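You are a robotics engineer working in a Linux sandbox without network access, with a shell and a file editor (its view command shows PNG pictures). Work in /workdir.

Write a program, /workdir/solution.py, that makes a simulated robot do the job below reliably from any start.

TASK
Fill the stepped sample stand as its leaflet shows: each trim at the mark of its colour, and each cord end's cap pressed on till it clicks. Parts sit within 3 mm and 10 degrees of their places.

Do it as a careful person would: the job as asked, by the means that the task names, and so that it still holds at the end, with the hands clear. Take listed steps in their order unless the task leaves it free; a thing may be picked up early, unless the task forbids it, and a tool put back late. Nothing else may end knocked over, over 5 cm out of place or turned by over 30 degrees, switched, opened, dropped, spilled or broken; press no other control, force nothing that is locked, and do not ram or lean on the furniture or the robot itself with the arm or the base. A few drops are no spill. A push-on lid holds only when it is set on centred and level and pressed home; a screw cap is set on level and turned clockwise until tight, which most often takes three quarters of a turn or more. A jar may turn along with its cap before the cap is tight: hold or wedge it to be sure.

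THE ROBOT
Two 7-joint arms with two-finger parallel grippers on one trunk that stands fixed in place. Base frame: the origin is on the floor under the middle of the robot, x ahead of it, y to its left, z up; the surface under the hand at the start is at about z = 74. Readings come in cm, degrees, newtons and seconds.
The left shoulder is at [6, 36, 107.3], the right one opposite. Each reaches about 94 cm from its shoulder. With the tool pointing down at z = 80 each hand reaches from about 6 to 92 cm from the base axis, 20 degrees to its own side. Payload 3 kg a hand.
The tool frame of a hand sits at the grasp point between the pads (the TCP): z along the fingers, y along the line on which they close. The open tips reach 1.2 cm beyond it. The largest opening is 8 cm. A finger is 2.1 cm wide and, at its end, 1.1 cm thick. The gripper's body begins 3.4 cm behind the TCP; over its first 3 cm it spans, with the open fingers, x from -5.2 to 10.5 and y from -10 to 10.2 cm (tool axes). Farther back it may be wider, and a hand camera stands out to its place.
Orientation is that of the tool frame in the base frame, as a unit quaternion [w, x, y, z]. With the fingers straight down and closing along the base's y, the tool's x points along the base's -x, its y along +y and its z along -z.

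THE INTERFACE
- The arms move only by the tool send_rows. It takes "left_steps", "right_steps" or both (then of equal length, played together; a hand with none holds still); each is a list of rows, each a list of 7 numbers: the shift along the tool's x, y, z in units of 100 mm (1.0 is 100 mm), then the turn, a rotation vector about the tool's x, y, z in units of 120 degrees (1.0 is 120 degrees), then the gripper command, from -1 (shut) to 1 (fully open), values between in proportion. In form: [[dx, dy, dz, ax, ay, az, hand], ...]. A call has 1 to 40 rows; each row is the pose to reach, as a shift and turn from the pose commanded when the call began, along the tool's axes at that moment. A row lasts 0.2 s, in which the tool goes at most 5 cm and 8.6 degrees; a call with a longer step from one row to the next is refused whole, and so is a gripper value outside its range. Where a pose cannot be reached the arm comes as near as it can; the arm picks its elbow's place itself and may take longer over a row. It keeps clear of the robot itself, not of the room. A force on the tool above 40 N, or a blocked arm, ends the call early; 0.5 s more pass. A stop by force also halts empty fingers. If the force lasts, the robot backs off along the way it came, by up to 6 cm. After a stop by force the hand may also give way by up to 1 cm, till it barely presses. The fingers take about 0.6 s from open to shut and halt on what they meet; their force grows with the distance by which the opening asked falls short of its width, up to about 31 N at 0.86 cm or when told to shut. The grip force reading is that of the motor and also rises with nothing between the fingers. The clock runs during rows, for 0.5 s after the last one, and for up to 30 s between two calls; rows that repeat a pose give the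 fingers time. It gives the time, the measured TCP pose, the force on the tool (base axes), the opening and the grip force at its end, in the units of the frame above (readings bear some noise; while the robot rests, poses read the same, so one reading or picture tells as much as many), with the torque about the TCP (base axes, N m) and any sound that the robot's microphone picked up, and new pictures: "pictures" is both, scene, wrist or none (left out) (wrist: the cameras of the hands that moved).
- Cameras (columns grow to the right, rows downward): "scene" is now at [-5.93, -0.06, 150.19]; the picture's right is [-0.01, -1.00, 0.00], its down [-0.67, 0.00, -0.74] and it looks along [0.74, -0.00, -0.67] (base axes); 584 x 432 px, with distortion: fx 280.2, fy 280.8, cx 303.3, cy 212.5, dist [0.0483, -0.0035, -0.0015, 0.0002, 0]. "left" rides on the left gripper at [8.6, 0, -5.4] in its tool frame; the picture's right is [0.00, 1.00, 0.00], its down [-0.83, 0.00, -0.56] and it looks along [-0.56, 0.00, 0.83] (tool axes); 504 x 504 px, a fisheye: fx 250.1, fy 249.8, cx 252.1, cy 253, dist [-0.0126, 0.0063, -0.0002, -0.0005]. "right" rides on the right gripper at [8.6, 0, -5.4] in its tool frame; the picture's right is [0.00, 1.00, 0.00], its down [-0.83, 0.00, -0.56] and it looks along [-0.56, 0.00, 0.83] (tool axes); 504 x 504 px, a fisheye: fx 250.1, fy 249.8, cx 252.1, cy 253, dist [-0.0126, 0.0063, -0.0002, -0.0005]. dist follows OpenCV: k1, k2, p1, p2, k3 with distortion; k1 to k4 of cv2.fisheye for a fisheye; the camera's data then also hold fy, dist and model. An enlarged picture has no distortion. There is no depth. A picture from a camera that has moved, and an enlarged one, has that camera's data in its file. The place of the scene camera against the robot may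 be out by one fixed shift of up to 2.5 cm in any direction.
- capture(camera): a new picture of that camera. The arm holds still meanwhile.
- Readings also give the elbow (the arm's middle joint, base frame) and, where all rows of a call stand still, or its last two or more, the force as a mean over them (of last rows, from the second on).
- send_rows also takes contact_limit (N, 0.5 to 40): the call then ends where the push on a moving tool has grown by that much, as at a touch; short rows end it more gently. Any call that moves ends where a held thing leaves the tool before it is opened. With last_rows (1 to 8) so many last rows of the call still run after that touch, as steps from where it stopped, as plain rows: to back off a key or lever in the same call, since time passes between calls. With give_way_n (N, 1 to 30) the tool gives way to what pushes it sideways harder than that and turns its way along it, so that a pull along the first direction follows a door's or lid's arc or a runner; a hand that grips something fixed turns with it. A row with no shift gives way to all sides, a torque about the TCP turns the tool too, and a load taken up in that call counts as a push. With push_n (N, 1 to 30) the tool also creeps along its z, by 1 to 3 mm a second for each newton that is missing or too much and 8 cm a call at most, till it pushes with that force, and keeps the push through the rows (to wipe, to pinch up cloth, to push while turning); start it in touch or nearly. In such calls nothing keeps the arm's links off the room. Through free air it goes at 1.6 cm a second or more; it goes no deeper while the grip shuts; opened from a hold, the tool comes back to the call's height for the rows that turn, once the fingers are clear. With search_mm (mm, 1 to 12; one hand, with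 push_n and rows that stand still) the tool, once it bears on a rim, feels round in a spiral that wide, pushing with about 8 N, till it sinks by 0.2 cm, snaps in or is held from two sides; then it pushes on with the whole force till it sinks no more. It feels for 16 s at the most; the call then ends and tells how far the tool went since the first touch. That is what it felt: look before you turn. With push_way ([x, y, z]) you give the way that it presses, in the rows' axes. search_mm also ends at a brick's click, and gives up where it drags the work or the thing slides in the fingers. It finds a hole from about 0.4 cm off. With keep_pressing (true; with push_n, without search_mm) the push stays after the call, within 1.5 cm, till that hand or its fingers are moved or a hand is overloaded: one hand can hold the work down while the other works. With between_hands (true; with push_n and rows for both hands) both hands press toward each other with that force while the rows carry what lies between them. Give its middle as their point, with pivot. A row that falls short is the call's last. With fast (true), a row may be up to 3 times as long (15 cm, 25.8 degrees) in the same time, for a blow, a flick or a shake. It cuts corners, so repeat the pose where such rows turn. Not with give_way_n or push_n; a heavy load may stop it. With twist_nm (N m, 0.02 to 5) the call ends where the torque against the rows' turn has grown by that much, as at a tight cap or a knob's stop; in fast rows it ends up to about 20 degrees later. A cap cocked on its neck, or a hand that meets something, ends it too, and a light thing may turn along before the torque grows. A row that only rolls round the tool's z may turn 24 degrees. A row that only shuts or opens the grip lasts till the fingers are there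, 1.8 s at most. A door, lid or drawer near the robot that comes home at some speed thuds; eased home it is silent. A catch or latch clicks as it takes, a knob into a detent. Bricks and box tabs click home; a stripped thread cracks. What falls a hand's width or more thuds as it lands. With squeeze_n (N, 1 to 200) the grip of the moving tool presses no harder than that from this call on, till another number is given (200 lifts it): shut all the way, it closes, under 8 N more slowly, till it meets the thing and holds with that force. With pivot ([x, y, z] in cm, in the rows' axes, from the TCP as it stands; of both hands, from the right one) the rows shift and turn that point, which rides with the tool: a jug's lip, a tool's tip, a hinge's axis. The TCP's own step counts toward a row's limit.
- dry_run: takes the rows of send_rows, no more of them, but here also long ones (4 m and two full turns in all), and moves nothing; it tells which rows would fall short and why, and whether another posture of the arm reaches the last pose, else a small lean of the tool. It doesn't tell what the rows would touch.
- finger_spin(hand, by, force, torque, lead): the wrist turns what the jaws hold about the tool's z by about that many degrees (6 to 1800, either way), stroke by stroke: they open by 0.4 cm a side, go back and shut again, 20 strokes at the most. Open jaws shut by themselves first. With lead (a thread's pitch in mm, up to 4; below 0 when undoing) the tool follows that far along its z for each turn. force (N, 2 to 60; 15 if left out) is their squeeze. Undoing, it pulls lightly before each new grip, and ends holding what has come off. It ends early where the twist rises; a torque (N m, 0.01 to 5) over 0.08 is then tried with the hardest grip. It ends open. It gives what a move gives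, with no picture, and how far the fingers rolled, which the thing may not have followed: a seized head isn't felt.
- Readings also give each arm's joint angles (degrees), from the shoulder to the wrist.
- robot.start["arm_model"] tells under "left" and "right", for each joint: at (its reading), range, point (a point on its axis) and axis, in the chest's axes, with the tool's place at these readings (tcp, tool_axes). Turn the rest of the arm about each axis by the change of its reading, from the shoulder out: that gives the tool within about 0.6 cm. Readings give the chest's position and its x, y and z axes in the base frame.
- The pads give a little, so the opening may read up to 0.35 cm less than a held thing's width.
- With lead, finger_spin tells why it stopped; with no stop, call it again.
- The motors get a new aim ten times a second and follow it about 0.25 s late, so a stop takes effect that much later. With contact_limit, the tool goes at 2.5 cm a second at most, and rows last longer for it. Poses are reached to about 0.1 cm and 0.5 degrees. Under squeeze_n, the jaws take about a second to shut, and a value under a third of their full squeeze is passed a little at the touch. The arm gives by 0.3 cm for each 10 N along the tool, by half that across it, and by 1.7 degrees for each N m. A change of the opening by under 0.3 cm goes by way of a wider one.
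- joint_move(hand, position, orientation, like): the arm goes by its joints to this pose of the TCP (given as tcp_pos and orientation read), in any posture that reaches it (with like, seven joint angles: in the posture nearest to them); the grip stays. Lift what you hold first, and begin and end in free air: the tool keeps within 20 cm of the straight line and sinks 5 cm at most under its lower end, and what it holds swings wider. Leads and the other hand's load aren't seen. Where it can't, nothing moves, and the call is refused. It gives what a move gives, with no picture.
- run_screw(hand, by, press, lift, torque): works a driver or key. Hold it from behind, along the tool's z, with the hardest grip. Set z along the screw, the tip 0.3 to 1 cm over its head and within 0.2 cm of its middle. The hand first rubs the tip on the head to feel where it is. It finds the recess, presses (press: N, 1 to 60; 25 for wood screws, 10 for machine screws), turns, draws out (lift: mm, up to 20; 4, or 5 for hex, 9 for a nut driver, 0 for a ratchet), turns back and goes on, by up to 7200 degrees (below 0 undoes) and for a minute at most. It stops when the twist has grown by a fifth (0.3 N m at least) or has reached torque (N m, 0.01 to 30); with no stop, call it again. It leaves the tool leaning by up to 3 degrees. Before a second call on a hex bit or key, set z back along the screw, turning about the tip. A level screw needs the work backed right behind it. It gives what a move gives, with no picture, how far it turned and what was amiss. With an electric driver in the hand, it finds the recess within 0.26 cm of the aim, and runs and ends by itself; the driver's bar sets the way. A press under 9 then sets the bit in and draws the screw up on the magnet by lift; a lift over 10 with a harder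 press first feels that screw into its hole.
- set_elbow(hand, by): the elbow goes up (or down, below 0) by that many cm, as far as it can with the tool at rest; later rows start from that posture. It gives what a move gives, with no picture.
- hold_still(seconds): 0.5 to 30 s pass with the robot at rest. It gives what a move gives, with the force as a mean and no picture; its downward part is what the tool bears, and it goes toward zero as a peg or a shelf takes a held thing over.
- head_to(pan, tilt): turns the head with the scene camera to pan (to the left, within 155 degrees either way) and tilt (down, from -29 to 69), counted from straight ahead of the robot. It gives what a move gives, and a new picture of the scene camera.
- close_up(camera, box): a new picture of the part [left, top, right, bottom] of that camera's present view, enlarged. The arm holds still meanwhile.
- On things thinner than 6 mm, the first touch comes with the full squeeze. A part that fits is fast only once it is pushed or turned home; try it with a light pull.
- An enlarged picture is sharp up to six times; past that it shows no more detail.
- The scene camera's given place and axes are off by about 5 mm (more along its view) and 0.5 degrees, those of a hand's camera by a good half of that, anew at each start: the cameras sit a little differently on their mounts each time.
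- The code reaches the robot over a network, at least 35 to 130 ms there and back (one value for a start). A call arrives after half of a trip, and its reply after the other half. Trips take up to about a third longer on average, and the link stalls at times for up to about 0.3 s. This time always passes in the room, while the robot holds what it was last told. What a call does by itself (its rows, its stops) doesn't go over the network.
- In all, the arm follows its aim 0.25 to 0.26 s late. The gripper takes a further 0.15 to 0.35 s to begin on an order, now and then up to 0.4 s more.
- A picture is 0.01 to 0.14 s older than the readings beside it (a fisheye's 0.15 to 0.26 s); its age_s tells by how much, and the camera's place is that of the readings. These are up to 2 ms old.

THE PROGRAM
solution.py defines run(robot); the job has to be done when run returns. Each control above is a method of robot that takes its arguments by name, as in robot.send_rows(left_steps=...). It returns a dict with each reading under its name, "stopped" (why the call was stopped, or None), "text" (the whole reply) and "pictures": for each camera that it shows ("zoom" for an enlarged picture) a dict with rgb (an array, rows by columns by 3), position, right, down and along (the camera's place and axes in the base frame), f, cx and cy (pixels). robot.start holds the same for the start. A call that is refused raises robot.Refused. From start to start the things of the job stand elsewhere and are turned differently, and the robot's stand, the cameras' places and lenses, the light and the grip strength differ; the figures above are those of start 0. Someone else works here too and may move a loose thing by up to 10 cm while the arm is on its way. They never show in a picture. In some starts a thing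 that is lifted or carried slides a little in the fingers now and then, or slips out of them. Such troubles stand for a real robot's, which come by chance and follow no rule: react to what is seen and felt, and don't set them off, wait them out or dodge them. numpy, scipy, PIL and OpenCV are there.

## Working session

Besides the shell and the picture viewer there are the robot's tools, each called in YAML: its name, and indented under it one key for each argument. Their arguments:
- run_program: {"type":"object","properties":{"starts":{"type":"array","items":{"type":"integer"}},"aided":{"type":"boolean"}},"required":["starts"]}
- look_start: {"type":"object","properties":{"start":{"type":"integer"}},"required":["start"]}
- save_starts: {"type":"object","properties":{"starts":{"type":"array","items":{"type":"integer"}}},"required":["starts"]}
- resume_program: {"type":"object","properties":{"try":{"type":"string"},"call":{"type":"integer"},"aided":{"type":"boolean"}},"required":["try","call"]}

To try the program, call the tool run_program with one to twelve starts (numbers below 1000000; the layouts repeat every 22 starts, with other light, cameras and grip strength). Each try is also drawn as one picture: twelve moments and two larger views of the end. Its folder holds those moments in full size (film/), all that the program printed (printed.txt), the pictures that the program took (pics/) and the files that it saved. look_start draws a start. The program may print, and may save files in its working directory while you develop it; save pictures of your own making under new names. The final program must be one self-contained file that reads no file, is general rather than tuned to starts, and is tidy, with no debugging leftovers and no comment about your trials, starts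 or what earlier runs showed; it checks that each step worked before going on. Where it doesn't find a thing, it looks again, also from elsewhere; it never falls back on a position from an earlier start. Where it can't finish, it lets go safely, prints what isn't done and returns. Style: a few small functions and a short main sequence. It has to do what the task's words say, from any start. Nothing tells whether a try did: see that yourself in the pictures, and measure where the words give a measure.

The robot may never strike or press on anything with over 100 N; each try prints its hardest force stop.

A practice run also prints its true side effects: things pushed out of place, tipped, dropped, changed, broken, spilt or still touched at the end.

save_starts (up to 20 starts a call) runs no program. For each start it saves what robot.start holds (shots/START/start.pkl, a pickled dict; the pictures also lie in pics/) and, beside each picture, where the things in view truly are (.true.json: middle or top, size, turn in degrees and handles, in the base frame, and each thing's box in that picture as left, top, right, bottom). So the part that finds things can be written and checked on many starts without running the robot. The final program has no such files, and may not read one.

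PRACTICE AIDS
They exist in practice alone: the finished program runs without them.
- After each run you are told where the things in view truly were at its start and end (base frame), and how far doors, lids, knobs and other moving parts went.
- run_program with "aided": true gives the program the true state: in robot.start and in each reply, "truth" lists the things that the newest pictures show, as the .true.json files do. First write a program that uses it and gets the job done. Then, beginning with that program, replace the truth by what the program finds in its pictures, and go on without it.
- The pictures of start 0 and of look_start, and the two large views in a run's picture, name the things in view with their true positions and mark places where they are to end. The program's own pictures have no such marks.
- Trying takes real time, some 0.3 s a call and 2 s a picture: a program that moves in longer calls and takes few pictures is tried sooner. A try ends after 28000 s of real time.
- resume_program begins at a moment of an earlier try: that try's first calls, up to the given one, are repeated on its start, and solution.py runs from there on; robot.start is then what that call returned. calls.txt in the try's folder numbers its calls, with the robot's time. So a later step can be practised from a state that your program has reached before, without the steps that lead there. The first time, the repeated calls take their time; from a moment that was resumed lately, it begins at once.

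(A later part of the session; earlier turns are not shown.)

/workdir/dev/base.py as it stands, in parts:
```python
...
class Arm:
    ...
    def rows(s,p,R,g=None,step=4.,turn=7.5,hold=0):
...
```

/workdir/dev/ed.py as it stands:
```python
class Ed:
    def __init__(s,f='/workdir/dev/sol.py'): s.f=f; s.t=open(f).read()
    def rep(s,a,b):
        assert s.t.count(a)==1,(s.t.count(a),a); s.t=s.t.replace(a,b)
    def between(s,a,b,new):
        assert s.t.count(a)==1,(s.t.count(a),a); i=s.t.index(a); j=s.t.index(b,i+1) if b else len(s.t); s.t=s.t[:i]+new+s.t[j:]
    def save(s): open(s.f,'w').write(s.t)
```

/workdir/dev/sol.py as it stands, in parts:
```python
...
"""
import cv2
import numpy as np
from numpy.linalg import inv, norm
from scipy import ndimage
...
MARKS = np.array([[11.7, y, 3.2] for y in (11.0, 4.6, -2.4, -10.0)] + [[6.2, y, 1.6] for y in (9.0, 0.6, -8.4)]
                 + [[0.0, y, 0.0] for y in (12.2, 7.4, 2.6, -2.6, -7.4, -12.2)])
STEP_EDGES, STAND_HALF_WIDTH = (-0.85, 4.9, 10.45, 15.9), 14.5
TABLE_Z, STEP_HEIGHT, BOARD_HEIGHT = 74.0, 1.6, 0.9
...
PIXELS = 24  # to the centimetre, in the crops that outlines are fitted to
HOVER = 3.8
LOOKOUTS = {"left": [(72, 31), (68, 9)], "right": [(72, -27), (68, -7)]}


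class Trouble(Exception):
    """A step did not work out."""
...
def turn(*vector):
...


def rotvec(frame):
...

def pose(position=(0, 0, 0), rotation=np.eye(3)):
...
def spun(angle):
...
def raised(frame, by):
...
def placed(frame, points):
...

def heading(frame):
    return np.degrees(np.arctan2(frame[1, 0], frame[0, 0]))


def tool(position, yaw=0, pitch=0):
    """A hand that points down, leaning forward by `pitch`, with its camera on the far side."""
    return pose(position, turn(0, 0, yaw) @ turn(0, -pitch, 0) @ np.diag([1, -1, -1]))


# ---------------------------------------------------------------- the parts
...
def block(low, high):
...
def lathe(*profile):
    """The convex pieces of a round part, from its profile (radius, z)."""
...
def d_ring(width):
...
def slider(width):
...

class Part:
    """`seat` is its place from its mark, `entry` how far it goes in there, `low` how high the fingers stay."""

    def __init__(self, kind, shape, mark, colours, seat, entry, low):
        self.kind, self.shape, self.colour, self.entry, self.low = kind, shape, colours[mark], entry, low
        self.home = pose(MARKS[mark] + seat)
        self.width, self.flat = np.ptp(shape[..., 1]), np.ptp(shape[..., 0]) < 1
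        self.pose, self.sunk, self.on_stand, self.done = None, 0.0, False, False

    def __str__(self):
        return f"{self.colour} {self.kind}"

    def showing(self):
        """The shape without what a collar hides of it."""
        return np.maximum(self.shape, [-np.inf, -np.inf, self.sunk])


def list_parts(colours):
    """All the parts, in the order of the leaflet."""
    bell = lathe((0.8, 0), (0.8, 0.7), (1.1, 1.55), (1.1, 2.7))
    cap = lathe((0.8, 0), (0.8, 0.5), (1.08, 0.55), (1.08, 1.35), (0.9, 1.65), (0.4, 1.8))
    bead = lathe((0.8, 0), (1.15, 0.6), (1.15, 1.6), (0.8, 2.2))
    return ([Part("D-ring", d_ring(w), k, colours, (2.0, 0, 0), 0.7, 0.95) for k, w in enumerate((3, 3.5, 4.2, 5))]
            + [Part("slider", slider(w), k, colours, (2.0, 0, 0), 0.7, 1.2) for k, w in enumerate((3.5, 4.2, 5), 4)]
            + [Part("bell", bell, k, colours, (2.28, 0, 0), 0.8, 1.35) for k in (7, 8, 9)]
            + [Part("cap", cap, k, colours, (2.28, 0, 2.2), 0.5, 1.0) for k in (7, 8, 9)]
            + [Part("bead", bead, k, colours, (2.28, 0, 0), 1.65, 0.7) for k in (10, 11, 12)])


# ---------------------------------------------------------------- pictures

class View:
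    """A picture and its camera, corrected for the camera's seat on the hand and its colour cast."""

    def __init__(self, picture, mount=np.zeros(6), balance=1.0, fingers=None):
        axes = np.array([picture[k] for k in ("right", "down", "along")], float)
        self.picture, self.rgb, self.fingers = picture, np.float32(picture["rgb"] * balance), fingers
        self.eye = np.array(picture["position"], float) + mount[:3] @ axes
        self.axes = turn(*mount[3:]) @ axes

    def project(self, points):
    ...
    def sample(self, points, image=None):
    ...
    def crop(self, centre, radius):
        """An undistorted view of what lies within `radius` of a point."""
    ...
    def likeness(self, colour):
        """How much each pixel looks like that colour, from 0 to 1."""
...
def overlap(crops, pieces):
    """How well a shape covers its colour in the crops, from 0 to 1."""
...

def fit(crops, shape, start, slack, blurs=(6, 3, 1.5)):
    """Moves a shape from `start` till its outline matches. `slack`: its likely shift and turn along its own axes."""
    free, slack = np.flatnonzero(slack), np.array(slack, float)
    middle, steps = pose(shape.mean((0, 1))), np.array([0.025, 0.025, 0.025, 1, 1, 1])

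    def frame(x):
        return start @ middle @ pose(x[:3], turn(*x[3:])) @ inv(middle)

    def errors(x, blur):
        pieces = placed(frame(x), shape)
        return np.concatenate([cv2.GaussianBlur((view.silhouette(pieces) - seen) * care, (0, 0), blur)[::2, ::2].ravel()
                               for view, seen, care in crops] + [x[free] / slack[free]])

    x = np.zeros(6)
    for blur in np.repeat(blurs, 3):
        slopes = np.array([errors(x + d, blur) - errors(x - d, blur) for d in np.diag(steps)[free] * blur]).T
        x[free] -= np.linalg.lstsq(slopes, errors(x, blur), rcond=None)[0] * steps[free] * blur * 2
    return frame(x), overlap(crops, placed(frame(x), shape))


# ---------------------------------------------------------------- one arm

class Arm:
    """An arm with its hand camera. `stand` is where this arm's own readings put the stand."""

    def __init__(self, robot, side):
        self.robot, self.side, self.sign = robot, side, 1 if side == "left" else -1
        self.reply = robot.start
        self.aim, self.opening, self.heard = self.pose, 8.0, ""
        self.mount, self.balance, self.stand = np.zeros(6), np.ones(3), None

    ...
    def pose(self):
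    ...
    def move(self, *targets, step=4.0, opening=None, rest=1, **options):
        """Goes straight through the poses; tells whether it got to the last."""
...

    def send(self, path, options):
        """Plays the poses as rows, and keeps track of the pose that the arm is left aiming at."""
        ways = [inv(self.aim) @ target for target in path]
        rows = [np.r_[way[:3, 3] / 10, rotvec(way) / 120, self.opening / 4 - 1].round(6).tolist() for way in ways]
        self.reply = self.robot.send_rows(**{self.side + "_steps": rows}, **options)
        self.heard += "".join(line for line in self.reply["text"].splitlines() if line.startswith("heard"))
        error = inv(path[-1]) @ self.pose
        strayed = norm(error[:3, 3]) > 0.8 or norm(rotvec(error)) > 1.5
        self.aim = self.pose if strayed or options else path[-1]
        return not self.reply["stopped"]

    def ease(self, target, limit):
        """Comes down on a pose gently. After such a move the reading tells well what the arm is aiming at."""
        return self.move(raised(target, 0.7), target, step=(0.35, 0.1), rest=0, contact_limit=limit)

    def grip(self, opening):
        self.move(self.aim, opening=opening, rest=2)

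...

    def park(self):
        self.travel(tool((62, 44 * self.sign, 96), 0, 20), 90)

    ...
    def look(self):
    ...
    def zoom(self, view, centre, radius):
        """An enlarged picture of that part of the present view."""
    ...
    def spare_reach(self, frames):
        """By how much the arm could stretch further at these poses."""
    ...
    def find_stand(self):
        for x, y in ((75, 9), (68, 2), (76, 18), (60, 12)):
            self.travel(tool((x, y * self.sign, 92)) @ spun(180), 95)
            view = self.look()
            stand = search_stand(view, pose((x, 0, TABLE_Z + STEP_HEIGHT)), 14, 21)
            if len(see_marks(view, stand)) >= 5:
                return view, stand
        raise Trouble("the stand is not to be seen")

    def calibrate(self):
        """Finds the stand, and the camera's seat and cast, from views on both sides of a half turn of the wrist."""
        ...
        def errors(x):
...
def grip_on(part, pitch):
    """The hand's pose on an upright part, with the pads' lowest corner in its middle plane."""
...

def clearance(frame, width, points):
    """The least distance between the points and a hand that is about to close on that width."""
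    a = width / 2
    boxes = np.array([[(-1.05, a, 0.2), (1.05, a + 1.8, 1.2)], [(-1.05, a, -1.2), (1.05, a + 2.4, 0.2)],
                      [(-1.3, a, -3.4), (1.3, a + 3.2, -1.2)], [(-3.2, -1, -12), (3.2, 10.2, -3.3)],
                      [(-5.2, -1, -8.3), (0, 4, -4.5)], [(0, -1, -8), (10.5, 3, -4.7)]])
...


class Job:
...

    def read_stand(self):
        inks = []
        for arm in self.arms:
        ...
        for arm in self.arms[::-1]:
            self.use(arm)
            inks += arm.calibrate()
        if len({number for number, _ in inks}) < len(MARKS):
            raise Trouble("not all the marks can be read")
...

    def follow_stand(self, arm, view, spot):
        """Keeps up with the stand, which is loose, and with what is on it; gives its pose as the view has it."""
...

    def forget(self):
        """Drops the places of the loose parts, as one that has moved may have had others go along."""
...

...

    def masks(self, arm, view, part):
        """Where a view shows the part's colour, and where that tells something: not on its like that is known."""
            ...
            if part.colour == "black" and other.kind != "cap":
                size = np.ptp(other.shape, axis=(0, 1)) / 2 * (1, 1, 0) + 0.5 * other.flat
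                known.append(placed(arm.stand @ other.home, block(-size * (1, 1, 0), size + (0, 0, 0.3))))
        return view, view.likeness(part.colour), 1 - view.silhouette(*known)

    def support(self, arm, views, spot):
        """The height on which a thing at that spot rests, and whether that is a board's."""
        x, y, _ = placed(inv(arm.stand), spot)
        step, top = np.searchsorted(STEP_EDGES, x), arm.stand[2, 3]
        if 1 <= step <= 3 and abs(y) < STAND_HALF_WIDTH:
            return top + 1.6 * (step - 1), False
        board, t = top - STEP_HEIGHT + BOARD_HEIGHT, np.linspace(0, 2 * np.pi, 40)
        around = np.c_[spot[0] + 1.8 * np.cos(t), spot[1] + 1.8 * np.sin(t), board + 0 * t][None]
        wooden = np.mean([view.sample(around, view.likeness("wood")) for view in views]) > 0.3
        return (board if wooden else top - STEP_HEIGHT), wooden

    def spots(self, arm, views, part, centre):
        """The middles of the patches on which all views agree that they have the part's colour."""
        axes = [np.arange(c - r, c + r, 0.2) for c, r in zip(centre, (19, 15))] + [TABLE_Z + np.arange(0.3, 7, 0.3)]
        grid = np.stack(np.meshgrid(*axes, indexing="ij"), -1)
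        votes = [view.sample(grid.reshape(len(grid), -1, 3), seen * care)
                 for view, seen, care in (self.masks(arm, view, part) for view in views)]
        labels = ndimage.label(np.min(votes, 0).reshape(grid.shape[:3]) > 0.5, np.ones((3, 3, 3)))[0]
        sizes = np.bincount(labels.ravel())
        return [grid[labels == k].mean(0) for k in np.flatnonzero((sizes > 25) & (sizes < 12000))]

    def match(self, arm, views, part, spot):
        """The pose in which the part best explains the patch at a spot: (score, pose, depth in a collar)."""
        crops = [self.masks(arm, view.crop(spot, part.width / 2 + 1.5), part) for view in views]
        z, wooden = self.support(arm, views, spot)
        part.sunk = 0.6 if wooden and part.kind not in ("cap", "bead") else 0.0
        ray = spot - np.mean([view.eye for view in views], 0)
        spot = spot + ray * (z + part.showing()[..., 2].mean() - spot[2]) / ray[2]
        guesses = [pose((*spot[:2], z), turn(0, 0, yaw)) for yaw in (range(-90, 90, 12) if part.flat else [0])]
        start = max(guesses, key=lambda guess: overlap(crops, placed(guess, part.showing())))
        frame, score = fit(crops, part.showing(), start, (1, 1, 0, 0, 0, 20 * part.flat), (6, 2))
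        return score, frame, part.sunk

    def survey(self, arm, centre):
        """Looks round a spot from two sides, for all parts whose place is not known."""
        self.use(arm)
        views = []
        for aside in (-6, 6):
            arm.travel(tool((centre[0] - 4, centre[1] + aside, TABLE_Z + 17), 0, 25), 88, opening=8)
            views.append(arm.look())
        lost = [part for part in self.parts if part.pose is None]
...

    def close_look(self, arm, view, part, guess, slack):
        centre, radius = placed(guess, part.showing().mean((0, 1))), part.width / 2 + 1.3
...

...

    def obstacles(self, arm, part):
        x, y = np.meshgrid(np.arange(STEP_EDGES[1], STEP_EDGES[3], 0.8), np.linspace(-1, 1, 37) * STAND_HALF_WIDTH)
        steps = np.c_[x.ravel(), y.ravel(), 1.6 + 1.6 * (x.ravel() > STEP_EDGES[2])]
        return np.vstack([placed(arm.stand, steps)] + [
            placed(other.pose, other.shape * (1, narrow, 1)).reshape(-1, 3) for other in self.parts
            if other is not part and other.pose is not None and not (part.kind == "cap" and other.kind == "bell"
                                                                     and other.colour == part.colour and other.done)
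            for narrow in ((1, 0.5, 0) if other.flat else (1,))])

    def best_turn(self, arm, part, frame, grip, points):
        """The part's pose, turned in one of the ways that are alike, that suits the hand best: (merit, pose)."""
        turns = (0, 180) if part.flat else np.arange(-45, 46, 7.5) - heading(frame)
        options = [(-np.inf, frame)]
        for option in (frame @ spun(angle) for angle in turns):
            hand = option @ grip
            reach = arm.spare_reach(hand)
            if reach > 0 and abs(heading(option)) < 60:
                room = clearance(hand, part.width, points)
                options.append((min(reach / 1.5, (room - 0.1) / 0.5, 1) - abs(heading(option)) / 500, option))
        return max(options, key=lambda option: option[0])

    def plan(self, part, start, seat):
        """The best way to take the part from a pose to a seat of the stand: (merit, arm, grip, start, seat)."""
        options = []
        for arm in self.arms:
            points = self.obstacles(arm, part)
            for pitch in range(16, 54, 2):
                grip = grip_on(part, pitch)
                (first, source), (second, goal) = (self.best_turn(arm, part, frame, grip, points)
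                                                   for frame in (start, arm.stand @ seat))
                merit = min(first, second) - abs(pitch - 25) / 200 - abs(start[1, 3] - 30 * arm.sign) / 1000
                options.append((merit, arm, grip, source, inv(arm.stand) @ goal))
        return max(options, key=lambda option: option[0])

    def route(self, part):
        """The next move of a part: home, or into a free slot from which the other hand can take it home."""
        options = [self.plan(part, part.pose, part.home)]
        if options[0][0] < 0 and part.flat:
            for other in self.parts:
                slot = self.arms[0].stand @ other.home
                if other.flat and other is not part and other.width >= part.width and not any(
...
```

View /workdir/runs/016_start6/film.png

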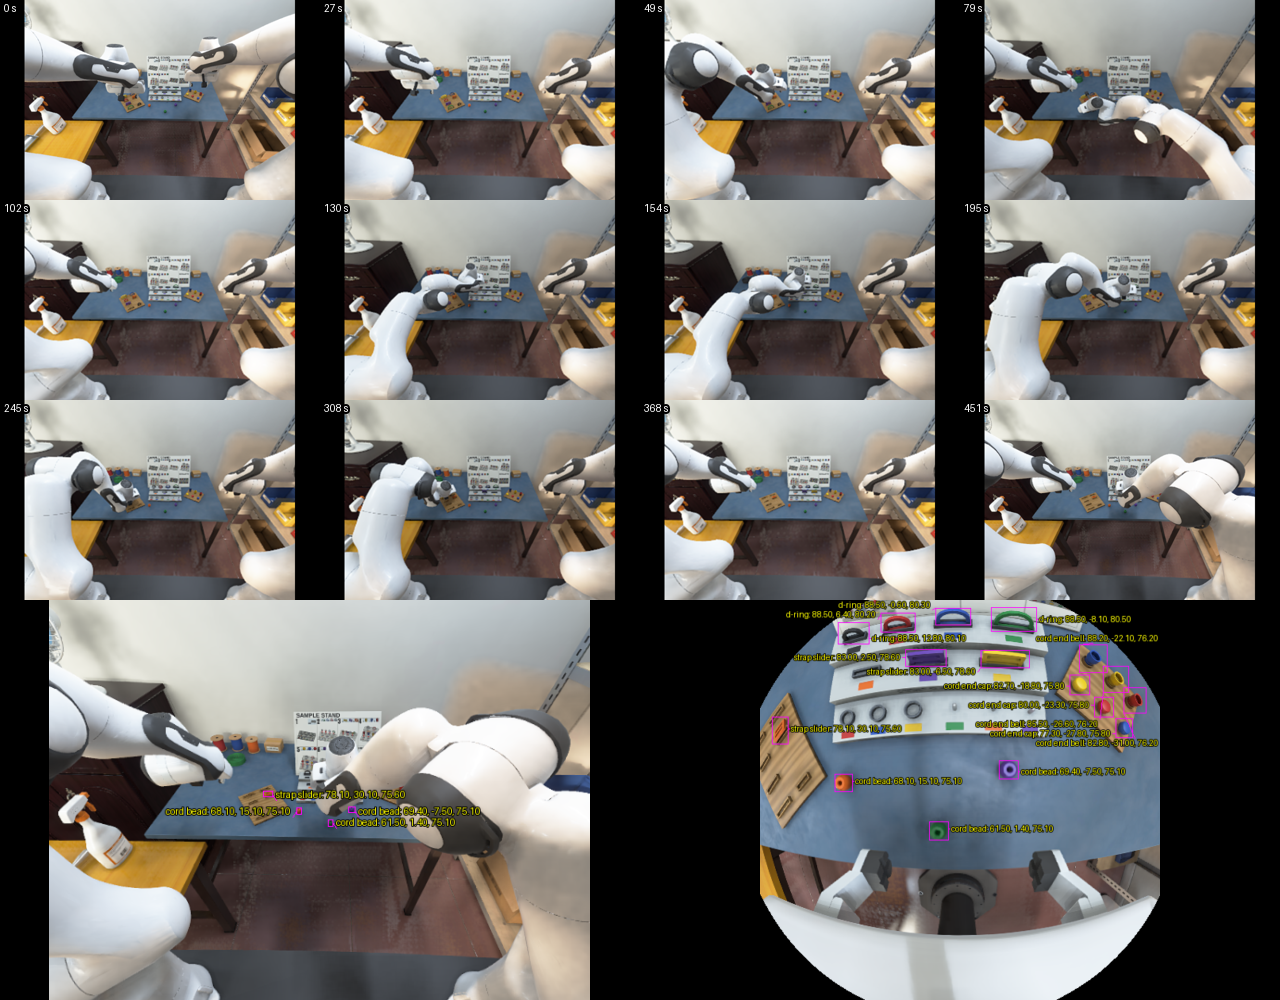

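```bash
cd /workdir && cat > /tmp/e1.py <<'EOF'
import sys; sys.path.insert(0,'/workdir/dev')
from ed import Ed
e=Ed()
e.rep('import cv2\nimport numpy as np\n','from contextlib import suppress\n\nimport cv2\nimport numpy as np\n')
e.rep('''HOVER = 3.8
LOOKOUTS = {"left": [(72, 31), (68, 9)], "right": [(72, -27), (68, -7)]}
''','''HOVER, HIGH = 3.8, 95.0  # the hand's height over a grip, and the level at which it is free to swing round
LOOKOUTS = np.array([(72, 31), (72, -27), (68, 9), (68, -7), (83, 9), (83, -7), (86, 31), (86, -27), (70, 50), (70, -44)])
TRIES = 8
''')
e.rep('''def heading(frame):
    return np.degrees(np.arctan2(frame[1, 0], frame[0, 0]))
''','''def heading(frame):
    return np.degrees(np.arctan2(-frame[0, 1], frame[1, 1]))


def level(stand, points):
    """The height of the table, or of the stand's step, under the points."""
    x, y, _ = placed(inv(stand), points).T
    return stand[2, 3] + STEP_HEIGHT * (np.searchsorted(STEP_EDGES, x) % 4 * (abs(y) < STAND_HALF_WIDTH) - 1)
''')
e.between('class Part:','# ---------------------------------------------------------------- pictures','''class Part:
    """`seat` is its place from its mark, and `entry` how far it goes in there. The fingers stay `low` over its foot
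    when it stands, and take it by its `waist` when it lies."""

    def __init__(self, kind, shape, mark, colours, seat, entry, low, waist):
        self.kind, self.shape, self.colour, self.home = kind, shape, colours[mark], pose(MARKS[mark] + seat)
        self.entry, self.low, self.waist = entry, low, waist
        self.depth, self.width, self.height = np.ptp(shape, axis=(0, 1))
        self.flat, self.middle = self.depth < 1, np.array([0, 0, self.height / 2])
        self.pose, self.sunk, self.whereabouts = None, 0.0, LOOKOUTS[0 if self.flat else 3 if kind == "bead" else 1]
        self.on_stand = self.done = self.upset = self.fallen = False
        self.tries, self.bad_grips = 0, []

    def __str__(self):
        return f"{self.colour} {self.kind}"

    def showing(self):
        """The shape without what a collar hides of it."""
        return np.maximum(self.shape, [-np.inf, -np.inf, self.sunk])

    def alike(self, frame):
        """The poses in which it looks the same as in that one."""
        ends = [frame] + [frame @ pose(2 * self.middle, turn(0, 180, 0))] * (self.kind in ("slider", "bead"))
        return [end @ spun(angle) for end in ends for angle in np.arange(0, 360, 180 if self.flat else 7.5)]

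    def holder(self):
        """Points on the collar or pin that it stands in."""
        x, y = (0.55, self.width / 2 + 0.35) if self.flat else (0.25, 0.25) if self.kind == "bead" else (1.1, 1.1)
        return np.stack(np.meshgrid((-x, 0, x), np.linspace(-y, y, 11), (0, self.entry)), -1).reshape(-1, 3)


def list_parts(colours):
    """All the parts, in the order of the leaflet."""
    bell = lathe((0.8, 0), (0.8, 0.7), (1.1, 1.55), (1.1, 2.7))
    cap = lathe((0.8, 0), (0.8, 0.5), (1.08, 0.55), (1.08, 1.35), (0.9, 1.65), (0.4, 1.8))
    bead = lathe((0.8, 0), (1.15, 0.6), (1.15, 1.6), (0.8, 2.2))
    return ([Part("D-ring", d_ring(w), k, colours, (2, 0, 0), 0.7, 0.95, 1.0) for k, w in enumerate((3, 3.5, 4.2, 5))]
            + [Part("slider", slider(w), k, colours, (2, 0, 0), 0.7, 1.2, 2.2) for k, w in enumerate((3.5, 4.2, 5), 4)]
            + [Part("bell", bell, k, colours, (2.28, 0, 0), 0.8, 1.35, 2.1) for k in (7, 8, 9)]
            + [Part("cap", cap, k, colours, (2.28, 0, 2.2), 0.5, 1.0, 1.45) for k in (7, 8, 9)]
            + [Part("bead", bead, k, colours, (2.28, 0, 0), 1.65, 0.7, 1.5) for k in (10, 11, 12)])


''')
e.between('def fit(crops','    def errors(x, blur):','''def fit(crops, shape, start, slack, blurs=(6, 3, 1.5)):
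    """Moves a shape from `start` till its outline matches. `slack`: its likely shift and turn, on level axes."""
    free, slack, steps = np.flatnonzero(slack), np.array(slack, float), np.array([0.025, 0.025, 0.025, 1, 1, 1])
    middle = pose(placed(start, shape.mean((0, 1)))) @ spun(heading(start))

    def frame(x):
        return middle @ pose(x[:3], turn(*x[3:])) @ inv(middle) @ start

''')
e.rep('''    return frame(x), overlap(crops, placed(frame(x), shape))

''','''    return frame(x), overlap(crops, placed(frame(x), shape))


def fit_fallen(crops, part, spot):
    """The pose of a part that may lie any way up, and how well that matches."""
    def guess(yaw, tilt):
        return pose(spot, turn(0, 0, yaw) @ turn(0, tilt, 0)) @ pose(-part.middle)

    starts = [max((guess(yaw, tilt) for yaw in range(0, 360, 15)), key=lambda g: overlap(crops, placed(g, part.shape)))
              for tilt in range(0, 181, 30)]
    return max((fit(crops, part.shape, start, (1, 1, 1, 30, 30, 30), (8, 4, 2)) for start in starts), key=lambda f: f[1])

''')
# arm
e.between('    def send(self, path, options):','    def ease(','''    def rows(self, path):
        ways = [inv(self.aim) @ target for target in path]
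        return {self.side + "_steps": [np.r_[way[:3, 3] / 10, rotvec(way) / 120, self.opening / 4 - 1].round(6).tolist()
                                       for way in ways]}

    def send(self, path, options):
        """Plays the poses as rows, and keeps track of the pose that the arm is left aiming at."""
        self.reply = self.robot.send_rows(**self.rows(path), **options)
        self.heard += "".join(line for line in self.reply["text"].splitlines() if line.startswith("heard"))
        error = inv(path[-1]) @ self.pose
        strayed = norm(error[:3, 3]) > 0.8 or norm(rotvec(error)) > 1.5
        self.aim = self.pose if strayed or options else path[-1]
        return not self.reply["stopped"]

''')
e.between('    def grip(self, opening):','    def park(self):','''    def touch_down(self, clear, most):
        """Goes down, slowly after the `clear` way, till it touches something; tells whether it did."""
        return not self.move(raised(self.aim, -clear), raised(self.aim, -most), step=(0.2, 0.08), rest=0, contact_limit=3)

    def grip(self, opening):
        self.move(self.aim, opening=opening, rest=2)

    def holds(self, part):
        return self.opening == 0 and self.gap > part.width - 0.6

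    def unwind(self, target):
        """Rises and goes by the joints towards a pose, into a posture that leaves the wrist room to all sides."""
        x, y, _ = self.aim[:3, 3]
        self.move(pose((x, y, HIGH), self.aim[:3, :3]), pose((min(x, 72), y, HIGH), self.aim[:3, :3]))
        if self.pose[2, 3] < HIGH - 4:
            raise Trouble("the arm cannot rise")
        roll = (44 + self.sign * heading(target @ spun(180))) % 360 - 209
        with suppress(self.robot.Refused):
            self.reply = self.robot.joint_move(
                hand=self.side, position=[min(float(target[0, 3]), 72), float(target[1, 3]), HIGH],
                orientation=np.roll(Rotation.from_matrix(target[:3, :3]).as_quat(), 1).tolist(),
                like=[0, 35, 0, 110, 0, 25, min(float(roll), 115)])
            self.aim = self.pose

    def go_over(self, target, height, options):
        """Goes up to that height, across and down to a pose, if the arm can as it stands; tells whether it did."""
        path = [raised(end, max(height - end[2, 3], 0)) for end in (self.aim, target)] + [target]
        if norm(rotvec(inv(self.aim) @ target)) > 75 or "every row is in reach" not in self.robot.dry_run(
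                **self.rows(path))["text"]:
            return False
        for way in (path, [target], [target]):
            if not self.move(*way, **options):
                raise Trouble(self.reply["stopped"])
            miss = norm(self.aim[:3, 3] - target[:3, 3])
            if not 0.4 < miss < 2.5:
                break
        return miss <= 0.4

    def travel(self, target, height, **options):
        """Goes to a pose, keeping the TCP at that height or over it on the way."""
        if not self.go_over(target, height, options):
            self.unwind(target)
            if not self.go_over(target, HIGH, options):
                raise Trouble("out of reach")

''')
e.rep('''            self.travel(tool((x, y * self.sign, 92)) @ spun(180), 95)''','''            self.travel(tool((x, y * self.sign, 92)) @ spun(180), HIGH)''')
e.between('def clearance(frame, width, points):','    def read_stand(self):','''def side_grip(part, pitch):
    """The hand's pose on a part that lies, with the pads' deepest corner nearly through to its far side."""
    angle, edge = np.radians(pitch), 1.05 if pitch > 90 else -1.05
    z = part.waist + np.clip((0.45 if part.flat else 1) * (np.tan(angle) - 1 / np.tan(angle)) / 2, -1.05, 1.05)
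    if pitch > 90:
        z = min(z, part.height - 0.15 - 2.1 * np.sin(angle))
    return tool((part.depth / 2 - 0.1, 0, z), 0, pitch) @ pose((edge, 0, -1.2))


def hand_boxes(width):
    """One half of a hand that is about to close on that width: the finger in three boxes, body, back and camera."""
    a = width / 2
    return np.array([[(-1.05, a, 0.2), (1.05, a + 1.8, 1.2)], [(-1.05, a, -1.2), (1.05, a + 2.4, 0.2)],
                     [(-1.3, a, -3.4), (1.3, a + 3.2, -1.2)], [(-3.2, -1, -12), (3.2, 10.2, -3.3)],
                     [(-5.2, -1, -8.3), (0, 4, -4.5)], [(0, -1, -8), (9.8, 3, -4.85)]])


def clearance(hand, width, points):
    """The least distance between a hand and the points."""
    boxes = hand_boxes(width)
    local = placed(inv(hand), points[norm(points - hand[:3, 3], axis=1) < 14])[:, None]
    local[..., 1] = np.abs(local[..., 1])
    return norm(local - np.clip(local, boxes[:, 0], boxes[:, 1]), axis=-1).min(initial=9)


def headroom(hand, width, stand):
    """The least height of a hand over the table and the steps. The fingertips, which may touch, count as higher."""
    corners = np.vstack([block(*box)[0] for box in hand_boxes(width)])
    corners = placed(hand, np.vstack([corners, corners * (1, -1, 1)]))
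    return (corners[:, 2] - level(stand, corners) + 0.5 * (np.arange(96) % 48 < 16)).min()


class Job:
    def __init__(self, robot):
        self.arms = [Arm(robot, "left"), Arm(robot, "right")]
        self.busy, self.parts, self.colours, self.collars = None, [], [], []

    def use(self, arm):
        if self.busy not in (None, arm):
            self.busy.park()
        self.busy = arm
        return arm

''')
e.rep('''            self.use(arm)
            inks += arm.calibrate()
''','''            inks += self.use(arm).calibrate()
''')
e.between('    def forget(self):','    def masks(','''    def mishap(self, part, trouble):
        """Notes what went wrong with a part, and drops the places of all that is loose, as more may have moved."""
        print(f"{part}: {trouble}")
        part.upset, part.on_stand, part.done = True, False, False
        for other in self.parts:
            if not other.on_stand:
                other.pose = None

    # ------------------------------------------------------------ finding parts

''')
e.rep('''                size = np.ptp(other.shape, axis=(0, 1)) / 2 * (1, 1, 0) + 0.5 * other.flat
                known.append(placed(arm.stand @ other.home, block(-size * (1, 1, 0), size + (0, 0, 0.3))))
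''','''                known.append(placed(arm.stand @ other.home, other.holder()[None] * (1.35, 1.07, 1.15)))
''')
e.between('    def support(self, arm, views, spot):','    def close_look(','''    def support(self, arm, views, spot):
        """The height on which a thing at that spot rests, and whether that is a board's."""
        z, t = level(arm.stand, spot), np.linspace(0, 2 * np.pi, 40)
        around = np.c_[spot[0] + 1.8 * np.cos(t), spot[1] + 1.8 * np.sin(t), z + BOARD_HEIGHT + 0 * t][None]
        wooden = z < TABLE_Z + 1 and np.mean([view.sample(around, view.likeness("wood")) for view in views]) > 0.3
        return z + BOARD_HEIGHT * wooden, wooden

    def spots(self, arm, views, part, centre, reach):
        """The middles of the patches on which all views agree that they have the part's colour."""
        axes = [np.arange(c - r, min(c + r, 95), 0.2) for c, r in zip(centre, reach)]
        grid = np.stack(np.meshgrid(*axes, TABLE_Z + np.arange(0.1, 8.5, 0.25), indexing="ij"), -1)
        votes = [view.sample(grid.reshape(len(grid), -1, 3), seen * care)
                 for view, seen, care in (self.masks(arm, view, part) for view in views)]
        labels = ndimage.label(np.min(votes, 0).reshape(grid.shape[:3]) > 0.5, np.ones((3, 3, 3)))[0]
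        sizes = np.bincount(labels.ravel())
        return [grid[labels == k].mean(0) for k in np.argsort(-sizes) if 30 < sizes[k] < 14000 and k]

    def match(self, arm, views, part, spot):
        """The upright pose in which the part best explains the patch at a spot: (score, pose, depth in a collar)."""
        crops = [self.masks(arm, view.crop(spot, part.width / 2 + 1.5), part) for view in views]
        z, wooden = self.support(arm, views, spot)
        part.sunk = 0.6 if wooden and part.kind not in ("cap", "bead") else 0.0
        ray = spot - np.mean([view.eye for view in views], 0)
        spot = spot + ray * (z + part.showing()[..., 2].mean() - spot[2]) / ray[2]
        guesses = [pose((*spot[:2], z), turn(0, 0, yaw)) for yaw in (range(-90, 90, 12) if part.flat else [0])]
        start = max(guesses, key=lambda guess: overlap(crops, placed(guess, part.showing())))
        frame, score = fit(crops, part.showing(), start, (1, 1, 0, 0, 0, 20 * part.flat), (6, 2))
        return score, frame, part.sunk

    def match_any_way(self, arm, views, part, spot):
        """As `match`, but the part may also have fallen over."""
        upright = self.match(arm, views, part, spot)
        crops = [self.masks(arm, view.crop(spot, part.width / 2 + 1.5), part) for view in views]
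        frame, score = fit_fallen(crops, part, spot)
        return upright if upright[0] > score - 0.04 else (score, frame, 0.0)

    def inspect(self, arm, part, spot):
        """Matches the part at a spot in enlarged views from three sides."""
        views = []
        for offset in ((-11, -12), (-5, 0), (-11, 12)):
            arm.travel(tool((*spot[:2] + offset, TABLE_Z + 12), 0, 40), TABLE_Z + 12, rest=2)
            views.append(arm.zoom(arm.look(), spot, part.width / 2 + 2.5))
        return self.match_any_way(arm, views, part, (self.spots(arm, views, part, spot, (4, 4)) + [spot])[0])

    def vacant(self, spot):
        return all(norm(placed(part.pose, part.middle)[:2] - spot[:2]) > 1.5 for part in self.parts if part.pose is not None)

    def note(self, part, score, frame, sunk):
        """Takes a match for the part's pose, if it is a good one."""
        if score > 0.65 and part.pose is None and self.vacant(placed(frame, part.middle)):
            part.pose, part.sunk, part.whereabouts = frame, sunk, frame[:2, 3]
            part.fallen = max(other[2, 2] for other in part.alike(frame)) < 0.87

    def survey(self, wanted, centre, back):
        """Looks round a spot from two sides for all parts whose place is not known, and harder for the wanted one."""
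        arm, views = self.use(self.arms[int(centre[1] < 0)]), []
        for aside in (-6, 6):
            arm.travel(tool((centre[0] - back, centre[1] + aside, TABLE_Z + 17), 0, 35), TABLE_Z + 14, opening=8)
            views.append(arm.look())
        spots = {part: self.spots(arm, views, part, centre, (19, 15)) for part in self.parts if part.pose is None}
        matches = [(part, *self.match(arm, views, part, spot)) for part in spots if not part.upset for spot in spots[part]]
        for match in sorted(matches, key=lambda match: -match[1]):
            self.note(*match)
        if wanted.pose is None:
            closer = [self.inspect(arm, wanted, spot) for spot in spots[wanted][:6]
                      if self.vacant(spot) and self.match_any_way(arm, views, wanted, spot)[0] > 0.45]
            for match in sorted(closer, key=lambda match: -match[0]):
                self.note(wanted, *match)

    def find(self, part):
        """Searches the table for a part, outwards from where it was last; then once more, from other viewpoints."""
        for back in (9, 3):
            for centre in sorted(LOOKOUTS, key=lambda centre: norm(centre - part.whereabouts)):
                with suppress(Trouble):
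                    self.survey(part, centre, back)
                if part.pose is not None:
                    return
        print(f"{part}: it is not to be seen")
        part.tries = TRIES

''')
e.between('    def obstacles(self, arm, part):',None,'''    def obstacles(self, arm, part):
        """Points on the steps and the other parts; for the low grips on a fallen part also on collars and pins."""
        x, y = np.meshgrid(np.arange(STEP_EDGES[1], STEP_EDGES[3], 0.8), np.linspace(-1, 1, 37) * STAND_HALF_WIDTH)
        points = [placed(arm.stand, np.c_[x.ravel(), y.ravel(), STEP_HEIGHT * (1 + (x.ravel() > STEP_EDGES[2]))])]
        for other in self.parts:
            own_bell = part.kind == "cap" and other.kind == "bell" and other.colour == part.colour and other.done
            if other is not part and other.pose is not None and (part.fallen or not own_bell):
                points += [placed(other.pose, other.shape * (1, narrow, 1)).reshape(-1, 3)
                           for narrow in ((1, 0.5, 0) if other.flat else (1,))]
            if part.fallen and other.kind != "cap":
                points.append(placed(arm.stand @ other.home, other.holder()))
        return np.vstack(points + self.collars * part.fallen)

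    def merit(self, arm, part, frame, grip, points):
        """How well a grip suits the hand with the part in that pose: 1 is ample, under 0 too tight."""
        hand = frame @ grip
        reach, twist = arm.spare_reach(hand), abs(heading(hand @ spun(180)))
        if reach < 0 or hand[2, 2] > -0.4 or twist > 95 and not part.fallen:
            return -np.inf
        board = placed(frame, part.shape)[..., 2].min() - level(arm.stand, placed(frame, part.middle))
        room = min(clearance(hand, part.width, points),
                   headroom(hand, part.width, arm.stand) - np.clip(board, 0, BOARD_HEIGHT))
        awkward = 0 if part.fallen else twist / 500 + max(twist - 46, 0) / 50
        return min(reach / 1.5, (room - 0.1) / 0.5, 1) - awkward - 0.4 * sum(norm(hand - bad) < 0.6 for bad in part.bad_grips)

    def plan(self, part, start, seats, grips):
        """The best way from a pose to one of the seats, given in the stand's frame: (merit, arm, grip, start, seat)."""
        options = []
        for arm in self.arms:
            points = self.obstacles(arm, part)
            for grip, cost in grips:
                (first, source), (second, goal) = (
                    max(((self.merit(arm, part, frame, grip, points), frame) for frame in frames), key=lambda o: o[0])
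                    for frames in (part.alike(start), [arm.stand @ seat for seat in seats]))
                merit = min(first, second) - cost - abs(start[1, 3] - 30 * arm.sign) / 1000
                options.append((merit, arm, grip, source, inv(arm.stand) @ goal))
        return max(options, key=lambda option: option[0])

    def route(self, part):
        """The next move of an upright part: home, or into a free slot from which the other hand can take it home."""
        grips = [(grip_on(part, pitch), abs(pitch - 25) / 200) for pitch in range(16, 54, 2)]
        options = [self.plan(part, part.pose, part.alike(part.home), grips)]
        if options[0][0] < 0 and part.flat:
            for other in self.parts:
                slot = self.arms[0].stand @ other.home
                if other.flat and other is not part and other.width >= part.width and self.vacant(slot[:3, 3]):
                    merit, *way = self.plan(part, part.pose, [other.home], grips)
                    merit = min(merit, self.plan(part, slot, [part.home], grips)[0]) - (other.width - part.width) / 10
                    options.append((merit, *way))
        return max(options, key=lambda option: option[0])

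    def rescue_route(self, part):
        """The next move of a fallen part: onto its foot at the edge of a step, past which the hand can hang down;
        or else to where it lies just right for that, on the table with its top towards the robot."""
        stand = self.arms[0].stand
        others = np.array([placed(inv(stand) @ other.pose, other.middle) for other in self.parts
                           if other is not part and other.pose is not None] + [(50, 0, 0)])

        def space(seat):
            return min(norm(others - seat[:3, 3], axis=1).min(), 7) - abs(seat[1, 3]) / 20

        perch = max((pose((STEP_EDGES[1] + 0.35, y, STEP_HEIGHT) if part.flat else (0, y, 0)) for y in range(-10, 11)),
                    key=space)
        upright = self.plan(part, part.pose, [perch], [(side_grip(part, 59), 0)])
        if upright[0] > 0.05:
            return upright
        beds = sorted((pose((x, y, part.depth / 2 - STEP_HEIGHT), turn(0, 0, 180) @ turn(0, 90, 0))
                       for x in (-11, -8, -5) for y in range(-9, 10, 3)), key=space)[-4:]
        beds += [bed @ pose((-0.6, 0, 0), turn(0, 15, 0)) for bed in beds if not part.flat]
        grips = [(side_grip(part, pitch) @ spun(roll), abs(pitch - 90) / 200) for pitch in (59, 70, 90, 110, 125, 134)
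                 for roll in (0, 180)]
        return self.plan(part, part.pose, beds, grips)

    def safe_height(self, arm, part, target, below):
        """The TCP's height for going to a target with something that reaches `below` it."""
        points = self.obstacles(arm, part)
        line = np.linspace(arm.aim[:2, 3], target[:2, 3], 25)
        near = norm(points[:, None, :2] - line, axis=-1).min(1) < (14 if part.fallen else 7)
        return points[near, 2].max(initial=TABLE_Z + 4) + 1.0 + below + 2 * part.fallen

    # ------------------------------------------------------------ moving parts

    def pick(self, arm, part, grip):
        """Takes the part; gives its pose in the hand."""
        for _ in range(3):
            hover = raised(part.pose @ grip, HOVER)
            arm.travel(hover, self.safe_height(arm, part, hover, 3), opening=part.width + 1.2, rest=2)
            guess = part.pose
            part.pose, score = self.close_look(arm, arm.look(), part, guess, (1, 1, 0, 0, 0, 20 * part.flat))
            if score < 0.45:
                raise Trouble("it is no longer where it was")
            if norm(part.pose[:3, 3] - guess[:3, 3]) < 0.5:
                break
        target = part.pose @ grip
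        arm.move(raised(target, HOVER - 0.3), rest=0)
        if arm.ease(raised(target, 0.7), 7):
            arm.ease(target, 4)
        if arm.pose[2, 3] < target[2, 3] + 0.3:
            arm.grip(0)
        if abs(arm.gap - part.width) > 0.35:
            self.let_go(arm, part)
            raise Trouble("the fingers did not get round it")
        if part.sunk and not part.on_stand:
            self.collars.append(placed(part.pose, part.holder()))
        part.sunk, part.on_stand, held = 0.0, False, inv(arm.pose) @ part.pose
        arm.move(raised(arm.aim, 1.2), step=0.15, rest=0)
        return held

    def let_go(self, arm, part):
        arm.grip(part.width + 0.9)
        arm.move(raised(arm.aim, HOVER), step=1.5)

    def carry(self, arm, part, held, frame):
        """Brings the held part to a pose."""
        target = frame @ inv(held)
        if arm.holds(part):
            arm.travel(target, self.safe_height(arm, part, target, target[2, 3] - frame[2, 3] + 0.5), rest=2)
        if not arm.holds(part):
            raise Trouble("it slipped out")

    def line_up(self, arm, part, held, seat, sag=0.01):
        """Looks at the held part and the stand together; gives the part's pose in the hand, and that of the seat."""
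        aside = np.copysign(STAND_HALF_WIDTH + 3, seat[1, 3]) - seat[1, 3] if part.colour == "black" else 0
        self.carry(arm, part, held, arm.stand @ pose((0 if part.flat else -3, aside, part.entry + 1.3)) @ seat)
        view = arm.look()
        goal = self.follow_stand(arm, view, placed(arm.stand, seat[:3, 3])) @ seat
        frame, score = self.close_look(arm, view, part, arm.pose @ held, (0.3, 0.05, sag, 1, 4 if part.flat else 1, 1))
        return (inv(arm.pose) @ frame if score > 0.6 else held), goal

    def feel_foot(self, arm, part, held, seat):
        """Touches the mark before a seat with the held part; gives its pose in the hand, put right in height."""
        ground = arm.stand @ pose((-2.2, 0, 0)) @ seat
        self.carry(arm, part, held, raised(ground, 1.8))
        if not arm.touch_down(0.8, 3.0):
            return held
        frame = arm.pose @ held
        return inv(arm.pose) @ raised(frame, ground[2, 3] - frame[2, 3])

    def lower(self, arm, part, target):
        """Lowers the held part to a pose of the hand, feeling round if it lands on a rim; tells whether it is in."""
        def home():
            return "snap" in arm.heard if part.kind == "cap" else arm.pose[2, 3] - target[2, 3] < 0.2

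        arm.heard, down = "", (target[:3, :3].T @ (0, 0, -1)).tolist()
        arm.move(raised(target, part.entry + 1.3), step=1.5, rest=0)
        if arm.ease(raised(target, part.entry + 0.45), 6):
            arm.move(raised(target, part.entry + 0.15), raised(target, -1.4), step=0.09, rest=0,
                     contact_limit=14 if part.kind == "cap" else 6)
        if not arm.holds(part):
            raise Trouble("it slipped out")
        if not home():
            arm.move(arm.aim, rest=2, push_n=20 if part.kind == "cap" else 12, search_mm=3.5, push_way=down)
        return home()

    def insert(self, arm, part, held, seat):
        """Carries the held part to a seat and puts it in, aiming anew each time that it stays out."""
        for attempt in range(6):
            if attempt and part.kind != "cap":
                held = self.feel_foot(arm, part, held, seat)
            held, goal = self.line_up(arm, part, held, seat, 0.2 if attempt and part.kind == "cap" else 0.01)
            if self.lower(arm, part, goal @ inv(held)):
                return
            arm.move(raised(goal @ inv(held), part.entry + 1.3), step=0.2, rest=0)
        raise Trouble("it does not go in")

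    def set_down(self, arm, part, held, seat):
        """Carries the held part to a free place, and down till it rests there."""
        held, goal = self.line_up(arm, part, held, seat) if seat[2, 2] > 0.9 else (held, arm.stand @ seat)
        self.carry(arm, part, held, raised(goal, 1.5))
        arm.touch_down(0.8, 2.5)

    def put_back(self, arm, part, held, source):
        """Brings the held part to rest where it came from or, failing that, where the hand is."""
        with suppress(Trouble):
            self.carry(arm, part, held, raised(source, 2))
        arm.touch_down(0.5, arm.aim[2, 3] - TABLE_Z)

    def check(self, arm, part, seat):
        """Looks whether the part stands in a seat."""
        goal = arm.stand @ seat
        arm.travel(tool(goal[:3, 3] + (-12, 0, 7), 0, 30), goal[2, 3] + 6, rest=2)
        view = arm.look()
        goal = self.follow_stand(arm, view, goal[:3, 3]) @ seat
        part.sunk = 0.0 if part.kind == "bead" else part.entry
        frame, score = self.close_look(arm, view, part, goal, (1, 1, 0, 0, 0, 10 * part.flat))
        if score < 0.45 or norm(frame[:3, 3] - goal[:3, 3]) > 0.5:
            raise Trouble("it did not stay in its place")
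        part.pose, part.on_stand, part.done = goal, True, norm(seat[:3, 3] - part.home[:3, 3]) < 0.1
        part.whereabouts = goal[:2, 3]

    def shift(self, part):
        """One move of a part. Where it was left is looked at afterwards."""
        merit, arm, grip, source, seat = self.rescue_route(part) if part.fallen else self.route(part)
        if merit < -0.7:
            raise Trouble("no hand can get at it")
        part.pose = source
        part.bad_grips.append(source @ grip)
        held = self.pick(self.use(arm), part, grip)
        part.bad_grips.pop()
        try:
            (self.set_down if part.fallen else self.insert)(arm, part, held, seat)
        except Trouble:
            if arm.holds(part):
                self.put_back(arm, part, held, part.pose)
            raise
        finally:
            self.let_go(arm, part)
        if part.fallen:
            part.pose, part.upset, part.whereabouts = None, True, arm.aim[:2, 3]
        else:
            self.check(arm, part, seat)

    # ------------------------------------------------------------ the steps

    def fill(self, kind):
        """Puts in all the parts of a kind: first any that is astray on the stand, then from the nearest on."""
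        def waiting():
            return [part for number, part in enumerate(self.parts) if part.kind == kind and not part.done
                    and part.tries < TRIES and (kind != "cap" or self.parts[number - 3].done)]

        def order(part):
            return level(self.arms[0].stand, part.pose[:3, 3]) < TABLE_Z + 1, part.tries, part.pose[0, 3]

        while waiting():
            lost = [part for part in self.parts if part.pose is None and part.tries < TRIES]
            if lost:
                self.find(lost[0])
                continue
            part = min(waiting(), key=order)
            part.tries += 1
            try:
                self.shift(part)
            except Trouble as trouble:
                self.mishap(part, trouble)

    def look_over(self):
        """Looks whether all that was put in is still in its place; what is not gets some more tries."""
        for number, part in enumerate(self.parts):
            capped = part.kind == "bell" and self.parts[number + 3].done
            try:
                if part.done and not capped:
                    self.check(self.busy, part, part.home)
            except Trouble as trouble:
                self.mishap(part, trouble)
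            part.tries = TRIES // 2

    def undone(self):
        return [str(part) for part in self.parts if not part.done]


def run(robot):
    job = Job(robot)
    try:
        job.read_stand()
    except Trouble as trouble:
        print(f"Nothing is put in, as the stand cannot be read: {trouble}")
    for _ in range(2):
        if job.undone():
            for kind in ("D-ring", "slider", "bell", "cap", "bead"):
                job.fill(kind)
            job.look_over()
    with suppress(Trouble):
        job.busy.park()
    if job.undone():
        print("Not in place:", ", ".join(job.undone()))
''')
e.save()
EOF
python3 /tmp/e1.py && python3 -c "
import sys; sys.path.insert(0,'dev'); import sol" && wc -l dev/sol.py && grep -h "every row" -r runs/*/calls.txt runs/*/dbg.txt runs/*/printed.txt | head -3 | cut -c1-300; python3 --version
```

```text
918 dev/sol.py
[89, -1, 80.5] (23, 45, 0) every row is in reach
[89, -1, 80.5] (23, 55, 0) every row is in reach
[89, -8, 80.5] (18, 30, 0) every row is in reach
Python 3.13.15
```

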